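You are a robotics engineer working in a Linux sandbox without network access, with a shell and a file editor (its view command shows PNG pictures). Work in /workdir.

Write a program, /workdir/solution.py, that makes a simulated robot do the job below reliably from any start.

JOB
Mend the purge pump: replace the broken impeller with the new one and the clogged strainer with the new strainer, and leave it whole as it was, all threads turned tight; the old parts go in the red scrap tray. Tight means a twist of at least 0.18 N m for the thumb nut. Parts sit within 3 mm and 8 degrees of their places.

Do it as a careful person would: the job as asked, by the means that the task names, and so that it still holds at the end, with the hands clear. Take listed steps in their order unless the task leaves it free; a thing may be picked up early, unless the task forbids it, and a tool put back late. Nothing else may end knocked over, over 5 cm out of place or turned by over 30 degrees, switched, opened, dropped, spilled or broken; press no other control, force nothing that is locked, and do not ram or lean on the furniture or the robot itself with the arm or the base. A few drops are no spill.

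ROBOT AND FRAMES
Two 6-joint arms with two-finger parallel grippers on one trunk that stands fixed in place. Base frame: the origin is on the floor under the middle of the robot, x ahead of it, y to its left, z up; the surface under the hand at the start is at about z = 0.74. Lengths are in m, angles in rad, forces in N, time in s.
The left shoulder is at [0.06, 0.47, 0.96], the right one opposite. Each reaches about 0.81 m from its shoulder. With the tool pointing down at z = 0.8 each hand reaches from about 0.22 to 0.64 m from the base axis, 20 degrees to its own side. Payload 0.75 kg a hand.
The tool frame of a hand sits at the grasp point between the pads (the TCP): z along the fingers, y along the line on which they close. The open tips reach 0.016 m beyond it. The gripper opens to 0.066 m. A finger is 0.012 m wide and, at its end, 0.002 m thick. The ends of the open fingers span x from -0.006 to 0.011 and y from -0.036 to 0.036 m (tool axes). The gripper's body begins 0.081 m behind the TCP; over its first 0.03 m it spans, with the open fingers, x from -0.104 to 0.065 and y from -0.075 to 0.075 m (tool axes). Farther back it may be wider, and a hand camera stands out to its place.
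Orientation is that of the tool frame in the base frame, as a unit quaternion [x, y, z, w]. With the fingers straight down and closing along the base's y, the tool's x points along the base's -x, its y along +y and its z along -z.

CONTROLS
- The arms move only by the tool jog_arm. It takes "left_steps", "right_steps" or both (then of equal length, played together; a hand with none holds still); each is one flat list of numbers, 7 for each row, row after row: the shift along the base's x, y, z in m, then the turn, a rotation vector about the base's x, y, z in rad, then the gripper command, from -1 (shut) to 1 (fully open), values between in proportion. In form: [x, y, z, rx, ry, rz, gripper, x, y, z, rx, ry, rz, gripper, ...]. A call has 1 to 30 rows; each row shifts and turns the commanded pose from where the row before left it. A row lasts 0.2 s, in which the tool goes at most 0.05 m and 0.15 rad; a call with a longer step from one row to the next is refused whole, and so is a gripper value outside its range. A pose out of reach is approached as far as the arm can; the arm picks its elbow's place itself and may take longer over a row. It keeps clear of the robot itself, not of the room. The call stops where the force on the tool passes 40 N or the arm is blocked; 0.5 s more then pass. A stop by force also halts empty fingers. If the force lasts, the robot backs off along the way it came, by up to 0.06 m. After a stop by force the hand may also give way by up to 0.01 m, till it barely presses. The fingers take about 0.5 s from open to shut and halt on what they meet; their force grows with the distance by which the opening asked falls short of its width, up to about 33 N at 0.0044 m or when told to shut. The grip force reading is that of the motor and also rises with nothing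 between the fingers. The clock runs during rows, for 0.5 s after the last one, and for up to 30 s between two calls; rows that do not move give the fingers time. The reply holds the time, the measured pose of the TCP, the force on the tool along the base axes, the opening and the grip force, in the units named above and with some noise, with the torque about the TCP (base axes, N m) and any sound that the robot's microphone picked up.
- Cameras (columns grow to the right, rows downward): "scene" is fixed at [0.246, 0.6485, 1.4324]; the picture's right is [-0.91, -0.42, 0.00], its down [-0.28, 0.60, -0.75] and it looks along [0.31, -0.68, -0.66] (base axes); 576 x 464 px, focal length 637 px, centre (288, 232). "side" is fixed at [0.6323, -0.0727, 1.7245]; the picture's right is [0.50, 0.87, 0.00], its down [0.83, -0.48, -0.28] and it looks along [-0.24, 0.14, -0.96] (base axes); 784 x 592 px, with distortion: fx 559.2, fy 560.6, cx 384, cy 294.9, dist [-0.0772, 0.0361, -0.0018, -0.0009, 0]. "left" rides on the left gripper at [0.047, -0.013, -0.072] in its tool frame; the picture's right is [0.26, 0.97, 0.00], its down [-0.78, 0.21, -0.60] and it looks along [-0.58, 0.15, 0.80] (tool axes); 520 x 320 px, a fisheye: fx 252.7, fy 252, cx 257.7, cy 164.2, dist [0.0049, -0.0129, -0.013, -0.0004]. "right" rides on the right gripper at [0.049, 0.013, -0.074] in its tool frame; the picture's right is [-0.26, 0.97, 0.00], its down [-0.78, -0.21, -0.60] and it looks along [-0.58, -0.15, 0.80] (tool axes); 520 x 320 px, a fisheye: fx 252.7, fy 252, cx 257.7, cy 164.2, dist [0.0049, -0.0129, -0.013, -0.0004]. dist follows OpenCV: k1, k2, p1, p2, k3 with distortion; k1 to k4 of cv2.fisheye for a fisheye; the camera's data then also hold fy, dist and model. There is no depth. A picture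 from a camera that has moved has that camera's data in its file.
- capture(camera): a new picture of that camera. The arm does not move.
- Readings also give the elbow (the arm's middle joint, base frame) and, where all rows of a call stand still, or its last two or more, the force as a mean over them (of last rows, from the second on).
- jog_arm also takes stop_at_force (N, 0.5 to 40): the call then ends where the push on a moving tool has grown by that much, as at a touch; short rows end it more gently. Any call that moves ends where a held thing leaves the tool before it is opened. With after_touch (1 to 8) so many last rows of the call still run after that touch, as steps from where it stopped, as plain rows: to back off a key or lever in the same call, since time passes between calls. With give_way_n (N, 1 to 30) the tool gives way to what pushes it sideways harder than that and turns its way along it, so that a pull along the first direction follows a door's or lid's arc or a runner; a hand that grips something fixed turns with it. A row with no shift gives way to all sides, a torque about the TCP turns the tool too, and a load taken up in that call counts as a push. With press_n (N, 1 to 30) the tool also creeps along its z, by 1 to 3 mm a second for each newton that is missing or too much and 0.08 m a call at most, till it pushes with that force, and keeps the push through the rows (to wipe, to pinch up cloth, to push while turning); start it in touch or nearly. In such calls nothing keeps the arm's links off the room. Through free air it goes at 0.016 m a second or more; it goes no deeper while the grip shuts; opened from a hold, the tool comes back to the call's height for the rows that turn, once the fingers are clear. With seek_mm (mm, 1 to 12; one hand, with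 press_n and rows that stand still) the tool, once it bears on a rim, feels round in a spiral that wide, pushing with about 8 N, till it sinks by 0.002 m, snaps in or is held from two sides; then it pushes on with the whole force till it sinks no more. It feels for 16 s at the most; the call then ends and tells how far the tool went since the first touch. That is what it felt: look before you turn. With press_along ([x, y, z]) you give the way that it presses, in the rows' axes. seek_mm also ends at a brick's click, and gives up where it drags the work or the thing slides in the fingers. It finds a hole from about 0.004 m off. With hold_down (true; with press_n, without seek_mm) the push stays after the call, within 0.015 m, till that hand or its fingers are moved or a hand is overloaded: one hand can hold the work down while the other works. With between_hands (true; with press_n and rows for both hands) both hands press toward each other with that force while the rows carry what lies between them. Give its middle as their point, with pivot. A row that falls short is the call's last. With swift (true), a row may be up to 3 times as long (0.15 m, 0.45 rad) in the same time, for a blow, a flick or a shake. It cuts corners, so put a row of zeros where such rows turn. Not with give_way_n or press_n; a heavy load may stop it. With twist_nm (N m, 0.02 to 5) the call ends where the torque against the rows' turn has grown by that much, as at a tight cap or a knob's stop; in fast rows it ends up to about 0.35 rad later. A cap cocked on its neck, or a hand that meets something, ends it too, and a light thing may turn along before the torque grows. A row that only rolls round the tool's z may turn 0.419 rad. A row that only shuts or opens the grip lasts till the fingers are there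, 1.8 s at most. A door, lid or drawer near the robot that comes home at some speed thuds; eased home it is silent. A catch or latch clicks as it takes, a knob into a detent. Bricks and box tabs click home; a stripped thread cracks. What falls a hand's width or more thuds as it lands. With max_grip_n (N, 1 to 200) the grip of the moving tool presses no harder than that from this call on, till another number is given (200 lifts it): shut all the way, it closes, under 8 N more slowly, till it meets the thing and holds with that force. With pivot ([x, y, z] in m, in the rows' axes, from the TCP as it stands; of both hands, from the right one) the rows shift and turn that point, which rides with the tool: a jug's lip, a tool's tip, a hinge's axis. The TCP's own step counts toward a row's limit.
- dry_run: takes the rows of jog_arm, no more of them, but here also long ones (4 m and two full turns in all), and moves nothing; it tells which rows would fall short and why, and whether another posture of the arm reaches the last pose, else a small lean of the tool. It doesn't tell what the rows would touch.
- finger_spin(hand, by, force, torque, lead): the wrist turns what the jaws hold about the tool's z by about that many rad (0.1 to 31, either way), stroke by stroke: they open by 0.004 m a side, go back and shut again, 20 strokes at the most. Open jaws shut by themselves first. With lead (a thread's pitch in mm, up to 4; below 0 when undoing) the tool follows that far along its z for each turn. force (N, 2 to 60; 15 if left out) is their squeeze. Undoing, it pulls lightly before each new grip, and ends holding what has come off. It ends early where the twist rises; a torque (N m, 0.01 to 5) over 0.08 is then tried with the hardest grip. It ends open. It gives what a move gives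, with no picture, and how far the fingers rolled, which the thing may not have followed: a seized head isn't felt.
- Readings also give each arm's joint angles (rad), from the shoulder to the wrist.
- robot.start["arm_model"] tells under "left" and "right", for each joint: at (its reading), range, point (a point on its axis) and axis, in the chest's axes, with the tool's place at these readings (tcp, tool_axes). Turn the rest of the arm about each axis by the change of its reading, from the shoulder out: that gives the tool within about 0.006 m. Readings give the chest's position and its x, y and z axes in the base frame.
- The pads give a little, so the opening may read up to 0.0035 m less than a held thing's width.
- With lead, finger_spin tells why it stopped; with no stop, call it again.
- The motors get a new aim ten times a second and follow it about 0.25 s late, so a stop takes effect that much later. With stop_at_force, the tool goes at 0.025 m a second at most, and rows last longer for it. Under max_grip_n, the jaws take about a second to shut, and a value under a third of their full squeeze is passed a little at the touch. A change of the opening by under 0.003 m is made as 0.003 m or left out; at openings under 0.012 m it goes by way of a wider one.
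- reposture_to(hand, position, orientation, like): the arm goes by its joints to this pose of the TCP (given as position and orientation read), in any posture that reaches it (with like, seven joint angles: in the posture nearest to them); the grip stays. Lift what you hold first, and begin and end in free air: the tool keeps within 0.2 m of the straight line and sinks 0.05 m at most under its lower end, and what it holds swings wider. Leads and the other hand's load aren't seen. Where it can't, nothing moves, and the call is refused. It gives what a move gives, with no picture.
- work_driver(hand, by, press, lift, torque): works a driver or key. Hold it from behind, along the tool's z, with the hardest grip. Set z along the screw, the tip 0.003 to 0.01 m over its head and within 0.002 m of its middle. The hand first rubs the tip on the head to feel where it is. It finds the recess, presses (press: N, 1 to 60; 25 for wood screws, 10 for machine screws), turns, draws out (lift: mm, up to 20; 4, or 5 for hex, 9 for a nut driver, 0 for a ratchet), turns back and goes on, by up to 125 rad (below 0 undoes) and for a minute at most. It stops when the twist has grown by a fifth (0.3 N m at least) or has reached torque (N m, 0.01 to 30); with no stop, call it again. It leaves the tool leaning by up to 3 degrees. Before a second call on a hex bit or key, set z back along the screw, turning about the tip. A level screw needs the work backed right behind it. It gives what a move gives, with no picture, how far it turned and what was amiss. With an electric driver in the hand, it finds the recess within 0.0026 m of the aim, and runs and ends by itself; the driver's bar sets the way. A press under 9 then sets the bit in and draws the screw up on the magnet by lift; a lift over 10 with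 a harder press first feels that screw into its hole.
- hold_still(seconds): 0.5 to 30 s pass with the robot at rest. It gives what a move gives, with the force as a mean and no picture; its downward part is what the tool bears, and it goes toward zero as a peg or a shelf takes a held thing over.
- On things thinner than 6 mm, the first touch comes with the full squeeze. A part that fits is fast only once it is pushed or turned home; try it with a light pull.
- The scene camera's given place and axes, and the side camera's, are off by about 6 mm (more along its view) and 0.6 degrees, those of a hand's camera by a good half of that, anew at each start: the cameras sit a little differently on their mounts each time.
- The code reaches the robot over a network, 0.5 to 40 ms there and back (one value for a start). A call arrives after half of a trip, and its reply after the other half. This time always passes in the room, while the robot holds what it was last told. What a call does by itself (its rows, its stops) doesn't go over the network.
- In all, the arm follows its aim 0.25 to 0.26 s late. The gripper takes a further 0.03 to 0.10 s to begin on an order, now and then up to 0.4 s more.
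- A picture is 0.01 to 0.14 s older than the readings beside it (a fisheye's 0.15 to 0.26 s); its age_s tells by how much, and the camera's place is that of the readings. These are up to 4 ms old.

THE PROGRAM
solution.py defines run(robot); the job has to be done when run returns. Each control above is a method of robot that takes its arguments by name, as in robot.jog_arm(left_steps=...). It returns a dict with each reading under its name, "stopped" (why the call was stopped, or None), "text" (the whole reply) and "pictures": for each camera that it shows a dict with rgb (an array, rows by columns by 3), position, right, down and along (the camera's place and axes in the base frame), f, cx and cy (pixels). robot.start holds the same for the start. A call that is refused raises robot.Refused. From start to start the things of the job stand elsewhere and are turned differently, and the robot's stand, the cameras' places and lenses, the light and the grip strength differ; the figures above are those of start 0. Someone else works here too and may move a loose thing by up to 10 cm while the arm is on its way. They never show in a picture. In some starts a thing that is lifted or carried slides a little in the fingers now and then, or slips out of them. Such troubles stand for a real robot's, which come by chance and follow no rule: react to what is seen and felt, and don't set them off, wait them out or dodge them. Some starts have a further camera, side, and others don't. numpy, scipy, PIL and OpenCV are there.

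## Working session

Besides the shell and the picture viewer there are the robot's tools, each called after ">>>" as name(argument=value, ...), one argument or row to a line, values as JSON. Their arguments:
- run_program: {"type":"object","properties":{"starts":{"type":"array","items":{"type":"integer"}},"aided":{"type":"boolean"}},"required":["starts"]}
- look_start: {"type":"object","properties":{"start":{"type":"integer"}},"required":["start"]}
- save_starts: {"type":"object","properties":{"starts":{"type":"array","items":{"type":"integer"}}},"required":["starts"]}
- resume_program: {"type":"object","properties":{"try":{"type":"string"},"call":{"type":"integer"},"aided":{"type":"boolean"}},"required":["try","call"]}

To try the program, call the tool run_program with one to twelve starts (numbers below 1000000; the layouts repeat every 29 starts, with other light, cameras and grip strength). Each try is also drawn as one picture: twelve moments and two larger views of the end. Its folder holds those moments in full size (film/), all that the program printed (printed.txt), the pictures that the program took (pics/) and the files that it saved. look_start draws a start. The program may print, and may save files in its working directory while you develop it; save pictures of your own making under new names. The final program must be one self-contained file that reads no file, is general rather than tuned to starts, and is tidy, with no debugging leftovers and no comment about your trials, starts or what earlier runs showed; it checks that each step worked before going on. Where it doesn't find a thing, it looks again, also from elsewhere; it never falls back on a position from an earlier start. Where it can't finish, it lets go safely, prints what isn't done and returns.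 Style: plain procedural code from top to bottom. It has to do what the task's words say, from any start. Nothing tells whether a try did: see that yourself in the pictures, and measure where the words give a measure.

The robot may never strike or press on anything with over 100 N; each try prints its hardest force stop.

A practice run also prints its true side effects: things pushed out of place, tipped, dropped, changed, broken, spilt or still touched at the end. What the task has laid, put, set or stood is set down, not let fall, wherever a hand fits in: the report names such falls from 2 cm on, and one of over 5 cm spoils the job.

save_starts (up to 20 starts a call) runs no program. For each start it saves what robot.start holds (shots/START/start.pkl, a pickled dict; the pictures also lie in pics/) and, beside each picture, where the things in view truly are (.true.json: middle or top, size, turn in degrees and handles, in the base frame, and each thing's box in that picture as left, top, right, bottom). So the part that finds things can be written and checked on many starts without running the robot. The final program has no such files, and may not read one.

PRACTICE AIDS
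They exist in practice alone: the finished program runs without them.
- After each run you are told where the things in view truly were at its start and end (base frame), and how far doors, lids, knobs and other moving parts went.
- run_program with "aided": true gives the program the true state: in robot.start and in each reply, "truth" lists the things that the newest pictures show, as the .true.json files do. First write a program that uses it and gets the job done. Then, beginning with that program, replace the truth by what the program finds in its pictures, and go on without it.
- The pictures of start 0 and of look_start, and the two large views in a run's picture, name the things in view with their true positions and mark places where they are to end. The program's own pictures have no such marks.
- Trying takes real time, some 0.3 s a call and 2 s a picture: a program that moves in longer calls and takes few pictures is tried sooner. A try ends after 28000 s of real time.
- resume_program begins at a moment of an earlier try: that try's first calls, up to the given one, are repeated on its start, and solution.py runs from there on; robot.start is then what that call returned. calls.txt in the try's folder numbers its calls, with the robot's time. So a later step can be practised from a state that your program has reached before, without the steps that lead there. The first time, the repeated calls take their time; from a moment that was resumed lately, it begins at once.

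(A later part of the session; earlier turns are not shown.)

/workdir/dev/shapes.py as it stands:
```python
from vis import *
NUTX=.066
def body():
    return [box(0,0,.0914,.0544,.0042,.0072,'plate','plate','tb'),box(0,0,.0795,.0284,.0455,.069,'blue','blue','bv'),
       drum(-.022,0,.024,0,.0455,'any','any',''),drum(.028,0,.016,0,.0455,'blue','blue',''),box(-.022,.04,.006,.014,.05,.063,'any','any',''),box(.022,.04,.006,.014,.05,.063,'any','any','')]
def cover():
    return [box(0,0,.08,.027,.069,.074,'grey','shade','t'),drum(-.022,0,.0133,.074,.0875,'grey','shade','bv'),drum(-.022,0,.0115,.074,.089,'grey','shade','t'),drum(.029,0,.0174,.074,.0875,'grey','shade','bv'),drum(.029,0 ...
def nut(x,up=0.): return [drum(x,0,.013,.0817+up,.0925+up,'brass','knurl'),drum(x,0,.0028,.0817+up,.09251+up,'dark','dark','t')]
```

View /workdir/v/a.png

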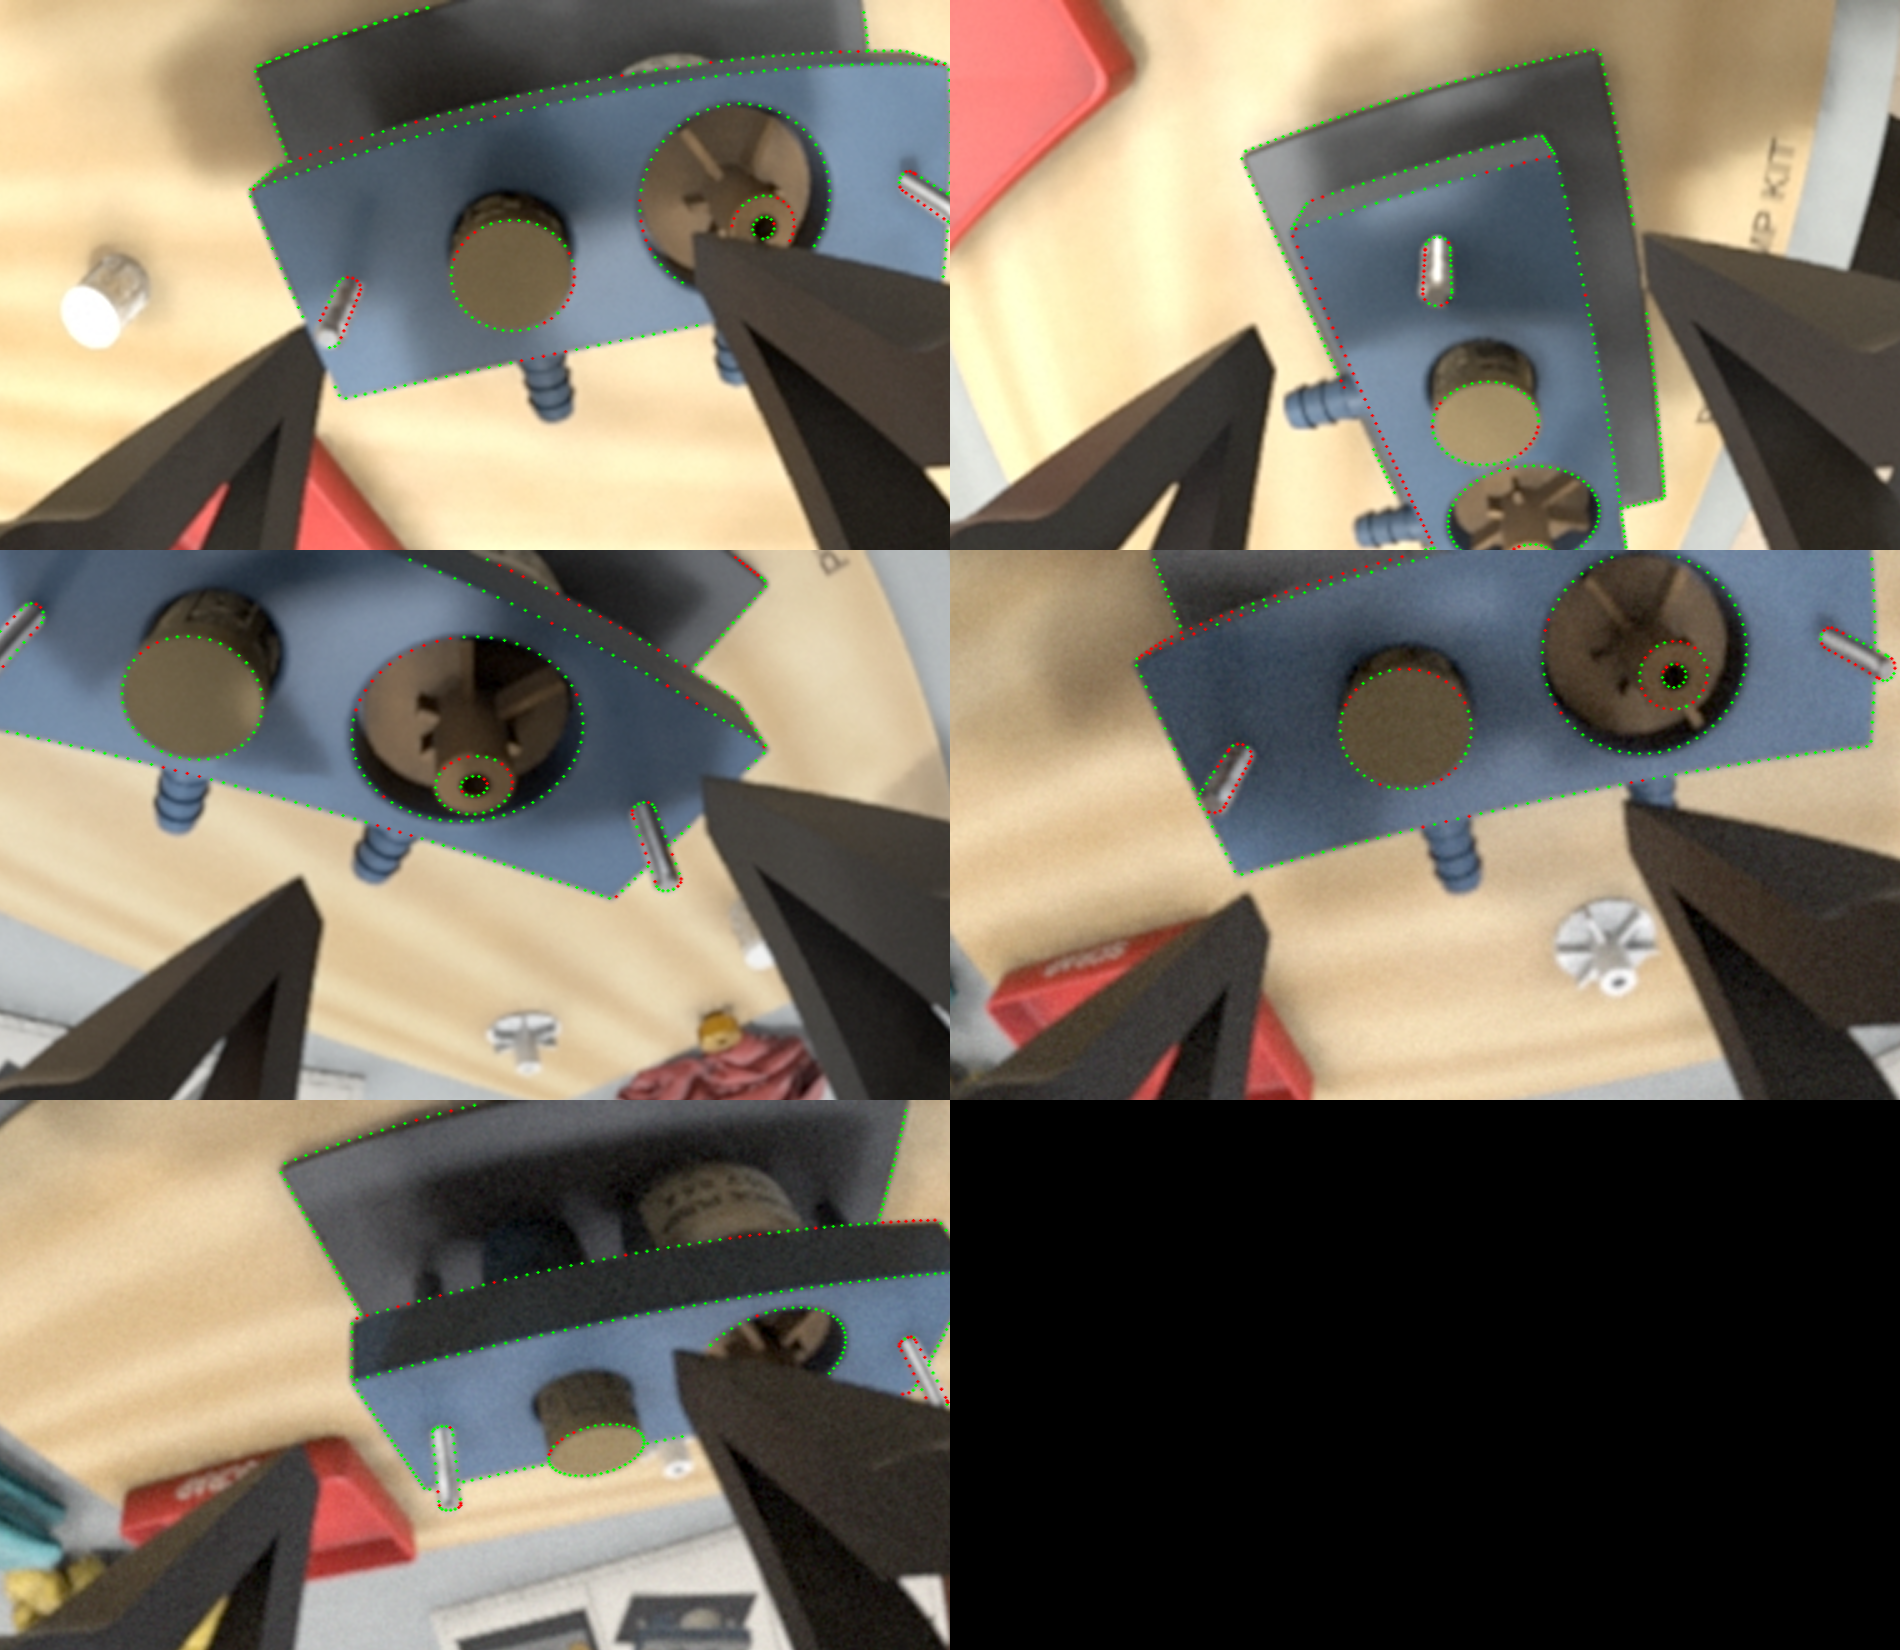

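```bash
cd /workdir; ls; ls dev runs; wc -l dev/*.py solution.py; cat dev/mot.py
```

```text
dev
pics
runs
shots
solution.py
start0
v
dev:
__pycache__
ba.py
fing.py
geo.py
idn.py
idn2.py
jl.py
kin.py
lg.py
m1.py
mot.py
mot_old.py
o.sh
p1.pkl
p1.py
p2.pkl
p2.py
p3.py
plot.py
probe_nuts.py
sag.pkl
sag.py
shapes.py
vis.py

runs:
003_start0
004_start0
004_start10
004_start22
004_start4
005_start0
006_start0
006_start3
007_start0
007_start14
007_start19
007_start2
008_start0
008_start10
008_start22
008_start9
009_start0
009_start14
009_start3
   22 dev/ba.py
   52 dev/fing.py
   36 dev/geo.py
   28 dev/idn.py
   16 dev/idn2.py
   16 dev/jl.py
   33 dev/kin.py
    6 dev/lg.py
   15 dev/m1.py
  135 dev/mot.py
  110 dev/mot_old.py
   32 dev/p1.py
    5 dev/p2.py
   27 dev/p3.py
   15 dev/plot.py
   71 dev/probe_nuts.py
   29 dev/sag.py
    8 dev/shapes.py
  200 dev/vis.py
   64 solution.py
  920 total
from vis import *
from types import SimpleNamespace
import pickle
HANDS=('left','right'); SIDE={'left':1,'right':-1}
DOWN=np.diag([-1.,1,-1]); OPEN=0.066; BOARD=0.749
st=SimpleNamespace(); arms={}
class Trouble(Exception): pass
def grip_value(w): return float(np.clip(2*w/OPEN-1,-1,1))
def call(name,**kw):
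    r=getattr(st.robot,name)(**kw)
    if 'left_position' in r: st.reply=r
    return r
def joints(h): return np.array(st.reply[h+'_joint angles'])[J6]*arms[h].model['sign']
def width(h): return st.reply[h+'_width']
def errors(h): return st.x[12*HANDS.index(h):][:12]
def tool(h,q=None): return fk(arms[h].model,(joints(h) if q is None else q)+errors(h)[:6])[0]
def jac(h,q=None): return fk(arms[h].model,(joints(h) if q is None else q)+errors(h)[:6])[1]
def mount(h): return step(errors(h)[6:])@arms[h].mount
def solve(h,T,q):
    e=errors(h)[:6]; return ik(arms[h].model,T,q+e)-e
def setup(robot):
    st.robot=robot; st.reply=robot.start
    st.x=np.zeros(27); st.P=np.diag(np.array(([.015,.012,.015,.04,.04,.025]+[.0004,.0004,.0006]+[.003]*3)*2+[.03,.03,.2])**2)
    for i,h in enumerate(HANDS):
        arms[h]=SimpleNamespace(model=arm(robot.start,h),grip=OPEN,mount=MOUNT[h])
        T,q=read(robot.start,h); arms[h].aim=ik(arms[h].model,pose(DOWN,T[:3,3]+[0,0,.0065]),q)
        H=np.zeros((3,27)); H[:,12*i:12*i+6]=fk(arms[h].model,np.array([.9,.7,1.1,0,1.35,0]))[1][:3]
        kalman(H,np.zeros(3),[.004]*3)
def kalman(H,e,sd):
    K=st.P@H.T@inv(H@st.P@H.T+np.diag(np.square(sd))); st.x=st.x+K@e; st.P=st.P-K@H@st.P
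def pump(): return pose(rot([0,0,st.x[26]]),[st.x[24],st.x[25],BOARD])
def line(A,B,speed):
    e=gap(B,A); n=int(max(1,np.ceil(np.linalg.norm(e[:3])/(0.2*speed)),np.ceil(np.linalg.norm(e[3:])/0.12)))
    return [pose(rot(e[3:]*k/n)@A[:3,:3],A[:3,3]+e[:3]*k/n) for k in range(1,n+1)]
def send(h,aims,**kw):
    a=arms[h]; rows=[]
    for aim in aims:
        if isinstance(aim,tuple): aim,a.grip=aim
        if np.abs(aim-a.aim)[:5].max()<1e-9:
            e=np.r_[0,0,0,-fk(a.model,a.aim)[0][:3,2]*(aim-a.aim)[5]]; n=np.linalg.norm(e)/0.415
        else:
            e=gap(fk(a.model,aim)[0],fk(a.model,a.aim)[0]); n=max(np.linalg.norm(e[:3])/0.049,np.linalg.norm(e[3:])/0.149)
        n=int(max(1,np.ceil(n))); rows+=[[*(e/n),grip_value(a.grip)]]*n; a.aim=aim
    for k in range(0,len(rows),30):
        r=call('jog_arm',**{h+'_steps':np.ravel(rows[k:k+30]).tolist()},**kw)
        if 'reach' in r['text']: raise Trouble([l for l in r['text'].split('\n') if 'reach' in l])
        if r['stopped']: a.aim=joints(h); raise Trouble(r['stopped'])
    return r
def aim_for(h,q,way=0):
    r=abs(fk(arms[h].model,q)[1][2,1]-.5*fk(arms[h].model,q)[1][2,4])
    return q+[0,-.037*r,-.002,0,0,0]+way*np.array([.0025,.029*r,.008,.0035,.0035,.004])
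def follow(h,path,press=False,**kw):
    way=np.zeros(6); aims=[]
    for a,b in zip([joints(h)]+path,path):
        way=np.where(np.abs(b-a)>3e-4,np.sign(b-a),way); aims.append(aim_for(h,b,way))
    return send(h,aims+aims[-1:]+([] if press else [aim_for(h,path[-1])]),**kw)
def move(h,*targets,speed=0.15,grip=None,**kw):
    q=joints(h); T=tool(h); path=[]
    if grip is not None: arms[h].grip=grip
    for B in targets:
        for W in line(T,B,speed): q=solve(h,W,q); path.append(q)
        T=B
    if min(q[2] for q in path)<.4: raise Trouble('too far')
    return follow(h,path,**kw)
def relax(h): return send(h,[aim_for(h,joints(h))])
def jaws(h,w,**kw): return send(h,[(arms[h].aim,w)],**kw)
def rolled(h,angle): return np.r_[arms[h].aim[:5],angle]
def creep(h,shift,speed=.02,**kw):
    """shoulder and wrist only"""
    q=joints(h); p=tool(h)[:3,3]; n=int(np.ceil(np.linalg.norm(shift)/(.2*speed))); path=[]
    for k in range(1,n+1):
        q=q.copy()
        for _ in range(2): q[[1,3,4]]+=np.linalg.solve(jac(h,q)[:3,[1,3,4]],p+np.array(shift)*k/n-tool(h,q)[:3,3])
        path.append(q)
    return follow(h,path,**kw)
def settle(h,T,tol=0.0005,tol_z=0.0015,tol_tilt=0.02,tol_yaw=0.03,tries=5):
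    out=[]
    for k in range(tries+1):
        q=joints(h); e=gap(T,tool(h)); out.append(np.round(e*1000,1).tolist()); J=jac(h)
        if np.linalg.norm(e[3:5])>tol_tilt and k<tries-1: dq=np.linalg.solve(J,e); dq[np.abs(dq)<.002]=0
        else:
            use=[1,3,4,5]; dq=np.zeros(6)
            if abs(e[2])>tol_z: dq[1]=e[2]/J[2,1]
            dq[3:]=np.linalg.solve(J[[0,1,5],3:],(e-J@dq)[[0,1,5]])
            dq[3:]*=np.abs(dq[3:])>[tol/.2,tol/.2,tol_yaw]
        if k==tries or not dq.any(): break
        follow(h,[q+dq])
    print('settle',out)
def capture(cam):
    r=call('capture',camera=cam); st.truth=r.get('truth'); return r['pictures'][cam]
def look(h,solids,sigma=None,name='pump',free=None):
    a=arms[h]; pic=capture(h); T=tool(h); A,B=inv(mount(h)),inv(T)@pump(); st.pic=pic
    m=finger_mask(pic,a.mount,width(h))
    d,score,info=locate(pic,tones(pic),m if free is None else m*free(pic),outline(solids),A,B,sigma or [.004]*3+[.02]*3)
    rel=step(d)@B
    st.n=getattr(st,'n',0)+1; cv2.imwrite(f'look{st.n:03d}_{name}.jpg',draw(pic,info,2)[...,::-1])
    if score<.35: raise Trouble('look %d score %.2f'%(st.n,score))
    e=gap(pump()@inv(rel),T); i=12*HANDS.index(h)
    H=np.zeros((6,27)); H[:,i:i+6]=jac(h); H[:,i+6:i+12]=np.kron(np.eye(2),T[:3,:3])
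    H[0,24]=H[1,25]=H[5,26]=-1; H[:3,26]=-np.cross([0,0,1],T[:3,3]-pump()[:3,3])
    st.P[24:,24:]+=np.diag([.0005,.0005,.003])**2
    kalman(H,e,[.0006]*3+[.003]*3)
    print('look',st.n,h,'score %.2f'%score,'innov',np.round(e*1000,1).tolist(),'pump',np.round(st.x[24:26],4).tolist(),round(np.degrees(st.x[26]),2),'tool in pump',np.round(inv(rel)[:3,3]*1000,1).tolist())
    return tool(h)@mount(h)@A@rel
def touched(): st.P[24:,24:]+=np.diag([.003,.003,.02])**2
def at(x,y,z,yaw=0.,lean=0.): return pose(rot([0,0,yaw])@rot([0,-lean,0])@DOWN,[x,y,z])
def yaw_of(T): return np.arctan2(-T[0,1],T[1,1])
def wrap(a,p=2*np.pi): return (a+p/2)%p-p/2
def radial(h,p): return np.arctan2(p[1]-.47*SIDE[h],p[0]-.06)
def far(h,p): return np.hypot(p[1]-.47*SIDE[h],p[0]-.06)
class Recorder:
    def __init__(s,robot): s.robot=robot; s.start=robot.start; s.Refused=robot.Refused; s.log=[]
    def __getattr__(s,name):
        def f(**kw):
            r=getattr(s.robot,name)(**kw)
            if name=='capture' and kw['camera'] in arms: h=kw['camera']; r['ctx']=dict(tool=tool(h),mount=mount(h),fmount=arms[h].mount,width=width(h),pump=pump(),tag=getattr(st,'tag',''))
            s.log.append((name,kw,r)); return r
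        return f
import sys,time,traceback
def state(): return {k:v for k,v in vars(st).items() if k!='robot'}
def probe(robot,main):
    robot=Recorder(robot); t=time.time()
    sys.stdout=open('out.txt','w',1)
    try: main(robot)
    except Exception: print(traceback.format_exc())
    finally: pickle.dump((robot.start,robot.log,state(),arms),open('log.pkl','wb')); print('real',time.time()-t)
def mark(tag):
    n=len(st.robot.log)+getattr(st,'base',0)
    pickle.dump((state(),arms,n),open(f'state_{tag}.pkl','wb')); print('MARK',tag,n)
def restore(robot,f):
    s,a,n=pickle.load(open(f,'rb')); vars(st).update(s); arms.update(a); st.robot=robot; st.base=n
def show(h,tag):
    r=st.reply; print('  ',len(st.robot.log),tag,r['time'],'tool',np.round((inv(pump())@tool(h))[:3,3]*1000,1).tolist(),'q5',joints(h)[5],'defl',np.round((arms[h].aim-joints(h))*1000).astype(int),'w',width(h),r[h+'_gripper_force'],'F',r[h+'_wrist_force'],'M',r[h+'_ft_torque'][2],[l for l in r['text'].split('\n') if 'sound' in l or 'heard' in l] or '')
def tr(*names):
    print('   T',[(t['name'][:9],t['centre'],t['yaw'],t['tilt']) for t in st.truth if 'tilt' in t and any(n in t['name'] for n in names or ('nut','body'))])
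```

```bash
cd /workdir; cat dev/vis.py dev/kin.py dev/shapes.py
```

```text
import numpy as np, cv2
from kin import *
inv=np.linalg.inv
def apply(T,P): return np.asarray(P,float)@T[:3,:3].T+T[:3,3]
def camera(pic): return pose(Rot.from_matrix(np.array([pic['right'],pic['down'],pic['along']],float).T).as_matrix(),pic['position'])
def pixels(pic,q):
    if pic.get('model')=='fisheye':
        r=np.hypot(q[...,0],q[...,1])+1e-12; a=np.arctan2(r,q[...,2]); k=pic['dist']; s=np.minimum(a*a,1.7)
        d=a*(1+s*(k[0]+s*(k[1]+s*(k[2]+s*k[3]))))/r
        x,y=q[...,0]*d,q[...,1]*d
    else:
        z=np.maximum(q[...,2],1e-3); x,y=q[...,0]/z,q[...,1]/z
        if 'dist' in pic:
            k1,k2,p1,p2,k3=pic['dist']; r2=x*x+y*y; s=1+r2*(k1+r2*(k2+r2*k3))
            x,y=x*s+2*p1*x*y+p2*(r2+2*x*x), y*s+p1*(r2+2*y*y)+2*p2*x*y
    return np.stack([pic['cx']+pic['f']*x,pic['cy']+pic.get('fy',pic['f'])*y],-1)
def rays(pic,uv):
    uv=np.asarray(uv,float); K=np.array([[pic['f'],0,pic['cx']],[0,pic.get('fy',pic['f']),pic['cy']],[0,0,1]])
    if pic.get('model')=='fisheye': n=cv2.fisheye.undistortPoints(uv.reshape(-1,1,2),K,np.array(pic['dist'],float))
    else: n=cv2.undistortPoints(uv.reshape(-1,1,2),K,np.array(pic.get('dist',np.zeros(5)),float))
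    d=np.c_[n.reshape(-1,2),np.ones(len(n))]
    return (d/np.linalg.norm(d,axis=1)[:,None]).reshape(uv.shape[:-1]+(3,))
def step(d): return pose(rot(d[3:]),d[:3])
def tones(pic):
    rgb=cv2.GaussianBlur(pic['rgb'].astype(np.float32),(0,0),0.7)
    return np.dstack([rgb.mean(2),rgb[...,0]-rgb[...,2]])
def sample(img,uv):
    uv=uv.astype(np.float32)
    return cv2.remap(img,uv[...,0],uv[...,1],cv2.INTER_LINEAR,borderMode=cv2.BORDER_REPLICATE)
def lens_mask(pic):
    h,w=pic['rgb'].shape[:2]; m=np.zeros((h,w),np.uint8); m[2:-2,2:-2]=1
    if pic.get('model')=='fisheye':
        v,u=np.mgrid[:h,:w]; m[np.hypot(u-pic['cx'],v-pic['cy'])>262]=0
    return m
def trace(pic,free,T,P,D,sign):
    """image points and normals of the edge points that the picture shows"""
    uv=pixels(pic,apply(T,P)); t=pixels(pic,apply(T,P+1e-4*D))-uv
    t/=np.linalg.norm(t,axis=1)[:,None]+1e-12
    n=np.c_[-t[:,1],t[:,0]]
    i=np.clip(np.round(uv).astype(int),0,np.array(free.shape[::-1])-1)
    ok=free[i[:,1],i[:,0]]>0
    return ok,uv,n
def profile(img,uv,n,sign,reach):
    t=np.arange(-reach-1,reach+1.01,0.5); tang=np.c_[n[:,1],-n[:,0]]
    line=uv[:,None]+t[:,None]*n[:,None]
    p=sum(sample(img,line+k*tang[:,None]) for k in(-1.5,0,1.5))/3
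    g=p[:,2:]-p[:,:-2]; m=cv2.blur(p,(17,1),borderType=cv2.BORDER_REPLICATE)[:,1:-1]
    level=m[...,0]+30
    g=np.stack([g[...,0]/level,(g[...,1]-g[...,0]*m[...,1]/level)/level],-1)
    c=np.where(sign[:,None]!=0,g*sign[:,None],0.8*np.abs(g))
    return t[1:-1],np.maximum(c.sum(-1),0)
def peaks(t,s,count=3):
    a,b,c=s[:,:-2],s[:,1:-1],s[:,2:]
    h=np.where((b>a)&(b>=c),b,0); k=np.argsort(-h,axis=1)[:,:count]
    at=t[1:-1]+0.25*(a-c)/np.minimum(a-2*b+c,-1e-9)
    return np.take_along_axis(at,k,1),np.take_along_axis(h,k,1)
def fit(pic,img,free,edges,A,B,sigma,d=None,reaches=(8,4,2.5),detail=False):
    sigma=np.array(sigma,float); d=np.zeros(6) if d is None else np.array(d,float)
    for reach in reaches:
        T=A@step(d)@B
        P,D,sign=edges(inv(T)[:3,3])[:3]
        ok,uv,n=trace(pic,free,T,P,D,sign)
        if ok.sum()<8: return d,0.,None
        P,uv,n,sign=P[ok],uv[ok],n[ok],sign[ok]
        at,h=peaks(*profile(img,uv,n,sign,reach))
        trust=h**2/(h**2+0.025**2)*np.sqrt(h/(h[:,:1]+1e-9))
        off=lambda d:((pixels(pic,apply(A@step(d)@B,P))-uv)*n).sum(1)
        J=np.array([off(d+1e-5*e)/1e-5 for e in np.eye(6)]).T*sigma
        for width in np.geomspace(reach*0.6,max(0.8,reach*0.2),6):
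            r=at-off(d)[:,None]; w=trust/(1+(r/width)**2)**2
            k=w.argmax(1)[:,None]; r,w=np.take_along_axis(r,k,1)[:,0],np.take_along_axis(w,k,1)[:,0]
            H=(J.T*w)@J/(2*width)**2+np.eye(6)
            d=d+sigma*np.linalg.solve(H,(J.T*w)@r/(2*width)**2-d/np.maximum(sigma,1e-9))
    return d,w.mean(),dict(ok=ok,uv=uv+n*off(d)[:,None],n=n,w=w,r=r,hit=uv+n*np.take_along_axis(at,k,1),sd=sigma*np.sqrt(np.diag(inv(H))))
def draw(pic,info,f=3,gamma=0.75):
    im=cv2.resize((255*(pic['rgb']/255.)**gamma).astype(np.uint8),None,fx=f,fy=f,interpolation=cv2.INTER_CUBIC)
    for i in (info if isinstance(info,list) else [info]):
      if i:
        for u,w in zip(i['uv'],i['w']): cv2.circle(im,tuple(int(round(v*16)) for v in (u+.5)*f-.5),16 if f>1.5 else 8,(0,255,0) if w>0.35 else (255,0,0),-1,cv2.LINE_AA,4)
    return im
def search(pic,img,free,edges,A,B,sigma,count=6000,keep=4,knee=0.06,blurs=(4,2.5,1.5),most=140):
    rng=np.random.default_rng(0); sigma=np.array(sigma,float)
    T=A@B
    P,D,sign=edges(inv(T)[:3,3])[:3]
    k=rng.permutation(len(P))[:most]; P,D,sign=P[k],D[k],sign[k]
    n=trace(pic,free,T,P,D,sign)[2].astype(np.float32); P=apply(B,P)
    tone=np.dstack([np.log(img[...,0]+30),img[...,1]/(img[...,0]+30)])
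    tries=rng.normal(size=(count,6))*sigma; tries[0]=0; spread=0.2
    for blur in blurs:
        soft=cv2.GaussianBlur(tone,(0,0),0.8)
        g=np.dstack([cv2.GaussianBlur(np.gradient(soft,axis=a)*free[...,None],(0,0),blur) for a in(1,0)])*(2.5*blur)
        g[free==0]=0
        R=A[:3,:3]@Rot.from_rotvec(tries[:,3:]).as_matrix()
        q=(P@R.transpose(0,2,1)+apply(A,tries[:,:3])[:,None]).astype(np.float32)
        uv=pixels(pic,q); v=sample(g,uv); v=v[...,:2]*n[:,:1]+v[...,2:]*n[:,1:]
        c=np.maximum(np.where(sign!=0,v*sign,0.5*np.abs(v)).sum(-1),0)
        score=(c*c/(c*c+knee**2)).mean(1)-0.002*((tries/np.maximum(sigma,1e-9))**2).sum(1)
        best=[]
        for i in np.argsort(-score)[:600]:
            if not best or np.abs(uv[best]-uv[i]).mean((1,2)).min()>blur*0.8: best.append(i)
            if len(best)==20: break
        found=tries[best]
        noise=rng.normal(size=(count//60,len(found),6))*sigma*spread; noise[0]=0
        tries=(found+noise).reshape(-1,6); spread*=0.45
    return found[:keep]
def locate(pic,img,free,edges,A,B,sigma,reaches=(6,3,2.5),**kw):
    fits=[fit(pic,img,free,edges,A,B,sigma,d,reaches) for d in search(pic,img,free,edges,A,B,sigma,**kw)]
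    return max(fits,key=lambda f:f[2]['w'].sum()*f[1] if f[2] else 0)
# ---- fingers
MOUNT={h:pose(Rot.from_matrix([[.2566*s,-.7758,-.5764],[.9665,.2058*s,.1532*s],[0,-.5964,.8027]]).as_matrix(),[.0485,-.0128*s,-.0745]) for h,s in(('left',1),('right',-1))}
def finger_edges(hand,width):
    P,D,S=[],[],[]
    for side in(-1,1):
        lines=[((.0086,.0023,.0154),(.0149,.0152,-.0145),20,-1)]
        if (side>0)==(hand=='left') or width>0.045:
            lines+=[((-.0016,.0001,.0142),(-.0226,.0060,-.0452),24,1),((.006,0,.016),(.001,0,.016),5,1)]
        for a,b,n,dark in lines:
            p=(np.linspace(a,b,n)+[0,width/2,0])*[1,side,1]
            P.append(p); D.append(np.tile((p[1]-p[0])/np.linalg.norm(p[1]-p[0]),(n,1))); S.append(np.tile([dark*side,0],(n,1)))
    return np.vstack(P),np.vstack(D),np.vstack(S)
FINGER_HULLS=[[(.008,0,.016),(.008,.002,.016),(-.0014,0,.016),(-.026,.0066,-.052),(.018,.023,-.033),(.018,.005,-.033),(.01,.007,-.066),(-.02,.007,-.066)],
 [(.0175+.0085*np.cos(a),y,-.044+.0085*np.sin(a)) for a in np.linspace(-1,2,8) for y in(.0055,.0265)]+[(.022,y,-.07) for y in(.007,.03)]+[(-.02,.007,-.066)]]
def finger_mask(pic,mount,width,margin=3):
    m=np.zeros(pic['rgb'].shape[:2],np.uint8)
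    for side in(-1,1):
        for hull in FINGER_HULLS:
            uv=pixels(pic,apply(inv(mount),(np.array(hull)+[0,width/2,0])*[1,side,1]))
            cv2.fillConvexPoly(m,cv2.convexHull(np.round(uv).astype(np.int32)),1)
    return lens_mask(pic)*(1-cv2.dilate(m,np.ones((2*margin+1,)*2,np.uint8)))
# ---- solids: (kind, x, y, half x or radius, half y, z low, z high, top paint, side paint, outlined)
PAINT={'wood':(90,255,.25,.7),'plate':(10,85,-.12,.1),'blue':(10,110,-.7,-.13),'grey':(75,220,-.25,.03),'shade':(30,74,-.2,.2),'brass':(40,255,.1,2),'knurl':(20,200,.4,2),
       'white':(100,255,-.1,.2),'any':(0,255,-2,2),'dark':(0,39,-2,2)}
def box(x,y,a,b,z0,z1,top,side,outline='tbv'): return ('box',x,y,a,b,z0,z1,top,side,outline)
def drum(x,y,r,z0,z1,top,side,outline='tbv'): return ('drum',x,y,r,r,z0,z1,top,side,outline)
def cast(solids,eye,P,ground='wood',shrink=0.0):
    d=P-eye; d[np.abs(d)<1e-9]=1e-9; near=np.full(len(P),np.inf); paint=np.tile(np.array(PAINT[ground],float),(len(P),1))
    for kind,x,y,a,b,z0,z1,top,side,_ in solids:
        o=eye[:2]-[x,y]; half=np.array([a,b])-shrink
        tz=np.sort((np.array([z0,z1-shrink])-eye[2])/d[:,2:],1)
        if kind=='box':
            t=np.sort(np.stack([(-half-o)/d[:,:2],(half-o)/d[:,:2]]),0); lo,hi=t[0].max(1),t[1].min(1)
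        else:
            dd=(d[:,:2]**2).sum(1); mid=-(d[:,:2]@o)/dd; w=mid**2-(o@o-half[0]**2)/dd; w=np.sign(w)*np.sqrt(np.abs(w)); lo,hi=mid-w,mid+w
        enter=np.maximum(lo,tz[:,0]); hit=(enter<np.minimum(hi,tz[:,1]))&(enter<near)&(enter>0)
        near[hit]=enter[hit]; paint[hit]=np.where((lo>tz[:,0])[hit,None],PAINT[side],PAINT[top])
    return near,paint
def wire(solids,eye,counts=None):
    P,D,I=[],[],[]
    def add(i,p,d):
        P.append(p); D.append(np.broadcast_to(d,p.shape)); I.append(np.full(len(p),i))
    def num(length): return counts[len(P)] if counts else int(np.clip(length/0.0025,2,60))
    def line(i,a,b):
        a,b=np.array(a),np.array(b); l=np.linalg.norm(b-a); n=num(l); add(i,a+(b-a)*(np.arange(n)[:,None]+.5)/n,(b-a)/l)
    for i,(kind,x,y,a,b,z0,z1,_,_,outline) in enumerate(solids):
        levels=[z for z,c in((z1,'t'),(z0,'b')) if c in outline]
        if kind=='box':
            posts=[(x-a,y-b),(x+a,y-b),(x+a,y+b),(x-a,y+b)]
            for z in levels:
                for k in range(4): line(i,(*posts[k-1],z),(*posts[k],z))
        else:
            for z in levels:
                t=np.linspace(0,2*np.pi,num(8*a+.015),endpoint=False)
                add(i,np.c_[x+a*np.cos(t),y+a*np.sin(t),0*t+z],np.c_[-np.sin(t),np.cos(t),0*t])
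            far=np.hypot(eye[0]-x,eye[1]-y); t=np.arctan2(eye[1]-y,eye[0]-x); w=np.arccos(min(1,a/far))
            posts=[(x+a*np.cos(t+s*w),y+a*np.sin(t+s*w)) for s in(-1,1)]
        for post in posts if 'v' in outline else []: line(i,(*post,z0),(*post,z1))
    return np.vstack(P),np.vstack(D),np.hstack(I),[len(p) for p in P]
def outline(solids,ground='wood'):
    def edges(eye):
        P,D,I,counts=wire(solids,eye)
        seen=cast(solids,eye,P,shrink=1e-4)[0]>0.999
        side=np.cross(P-eye,D); size=np.linalg.norm(side,axis=1); far=np.linalg.norm(P-eye,axis=1)
        seen&=size>0.25*far
        side*=(0.0005*far/(size+1e-12))[:,None]
        a,b=cast(solids,eye,P-side,ground)[1],cast(solids,eye,P+side,ground)[1]
        sign=(b[:,::2]>a[:,1::2])*1.-(a[:,::2]>b[:,1::2])
        seen&=(a!=b).any(1)
        return P[seen],D[seen],sign[seen],I[seen],seen,counts
    return edges
def calibrate(hand,views):
    sigma=np.array([.002,.002,.0045,.005,.005,.005]); B=inv(MOUNT[hand]); d=None; obs=[]
    for pic,w in views:
        a=(pic,tones(pic),lens_mask(pic),lambda eye:finger_edges(hand,w),np.eye(4),B)
        if d is None: d=search(*a,sigma*1.4,knee=0.5,count=3000)[0]
        d,sc,info=fit(*a,sigma*4,d,(4,3,3)); obs.append((pic,finger_edges(hand,w)[0][info['ok']],info))
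    from scipy.optimize import least_squares
    f=lambda d:np.hstack([((pixels(p,apply(step(d)@B,P))-i['hit'])*i['n']).sum(1)*np.sqrt(i['w'])/0.4 for p,P,i in obs]+[d/sigma])
    d=least_squares(f,d,x_scale=sigma).x
    return inv(step(d)@B)
def hide(pic,free,T,solids,margin=3):
    m=np.zeros_like(free); t=np.linspace(0,2*np.pi,24,endpoint=False); c,s=np.cos(t),np.sin(t)
    for kind,x,y,a,b,z0,z1,*_ in solids:
        if kind=='box':
            rings=[[(x+a*(u+v),y+b*w) for v in(0,.25) for w in(-1,0,1)] for u in np.arange(-1,1,.25)]
        else: rings=[np.c_[x+a*c,y+a*s]]
        for ring in rings:
            uv=pixels(pic,apply(T,[(*p,z) for p in ring for z in(z0,z1)]))
            cv2.fillConvexPoly(m,cv2.convexHull(np.round(uv).astype(np.int32)),1)
    return free*(1-cv2.dilate(m,np.ones((2*margin+1,)*2,np.uint8)))
PAINT.update(deck=(50,170,-.7,-.13),flank=(10,49,-.7,-.13),well=(0,49,-2,2),steel=(0,255,-.1,.3))
import numpy as np
from scipy.spatial.transform import Rotation as Rot
J6=[0,1,3,4,5,6]
def rot(v):
    a=np.linalg.norm(v)
    if a<1e-12: return np.eye(3)
    x,y,z=np.asarray(v)/a; K=np.array([[0,-z,y],[z,0,-x],[-y,x,0]])
    return np.eye(3)+np.sin(a)*K+(1-np.cos(a))*K@K
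def pose(R,p):
    T=np.eye(4); T[:3,:3]=R; T[:3,3]=p; return T
def rotvec(R): return Rot.from_matrix(R).as_rotvec()
def gap(A,B): return np.r_[A[:3,3]-B[:3,3],rotvec(A[:3,:3]@B[:3,:3].T)]
def arm(s,h):
    m=s['arm_model'][h]; c=np.array(s['chest position'])
    ax=np.array(m['axis'])[J6]; ax/=np.linalg.norm(ax,axis=1)[:,None]
    T=pose(Rot.from_matrix(np.array(m['tool_axes']).T).as_matrix(),np.array(m['tcp'])+c); pt=np.array(m['point'])[J6]+c
    sign=np.r_[np.ones(5),-np.sign(ax[5]@T[:3,2])]; ax[5]=-T[:3,2]; pt[5]=T[:3,3]
    return dict(sign=sign,at=np.array(m['at'])[J6]*sign,point=pt,axis=ax,tool=T,range=np.array(m['range'])[J6])
def fk(a,q):
    T=np.eye(4); P=[];A=[]
    for p,ax,d in zip(a['point'],a['axis'],q-a['at']):
        P.append(T[:3,:3]@p+T[:3,3]); A.append(T[:3,:3]@ax)
        R=rot(ax*d); T=T@pose(R,p-R@p)
    T=T@a['tool']; A=np.array(A)
    return T,np.vstack([np.cross(A,T[:3,3]-np.array(P)).T,A.T])
def ik(a,T,q):
    q=np.array(q,float)
    for _ in range(40):
        F,J=fk(a,q); e=gap(T,F)
        if np.abs(e).max()<1e-7: break
        d=np.linalg.solve(J.T@J+1e-7*np.eye(6),J.T@e); q+=d*min(1,0.3/np.abs(d).max())
    return q
def read(r,h): return pose(Rot.from_quat(r[h+'_orientation']).as_matrix(),r[h+'_position']),np.array(r[h+'_joint angles'])[J6]*[1,1,1,1,1,1 if h=='left' else -1]
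from vis import *
NUTX=.066
def body():
    return [box(0,0,.0914,.0544,.0042,.0072,'plate','plate','tb'),box(0,0,.0795,.0284,.0455,.069,'blue','blue','bv'),
       drum(-.022,0,.024,0,.0455,'any','any',''),drum(.028,0,.016,0,.0455,'blue','blue',''),box(-.022,.04,.006,.014,.05,.063,'any','any',''),box(.022,.04,.006,.014,.05,.063,'any','any','')]
def cover():
    return [box(0,0,.08,.027,.069,.074,'grey','shade','t'),drum(-.022,0,.0133,.074,.0875,'grey','shade','bv'),drum(-.022,0,.0115,.074,.089,'grey','shade','t'),drum(.029,0,.0174,.074,.0875,'grey','shade','bv'),drum(.029,0,.0156,.074,.089,'grey','shade','t')]
def nut(x,up=0.): return [drum(x,0,.013,.0817+up,.0925+up,'brass','knurl'),drum(x,0,.0028,.0817+up,.09251+up,'dark','dark','t')]
```

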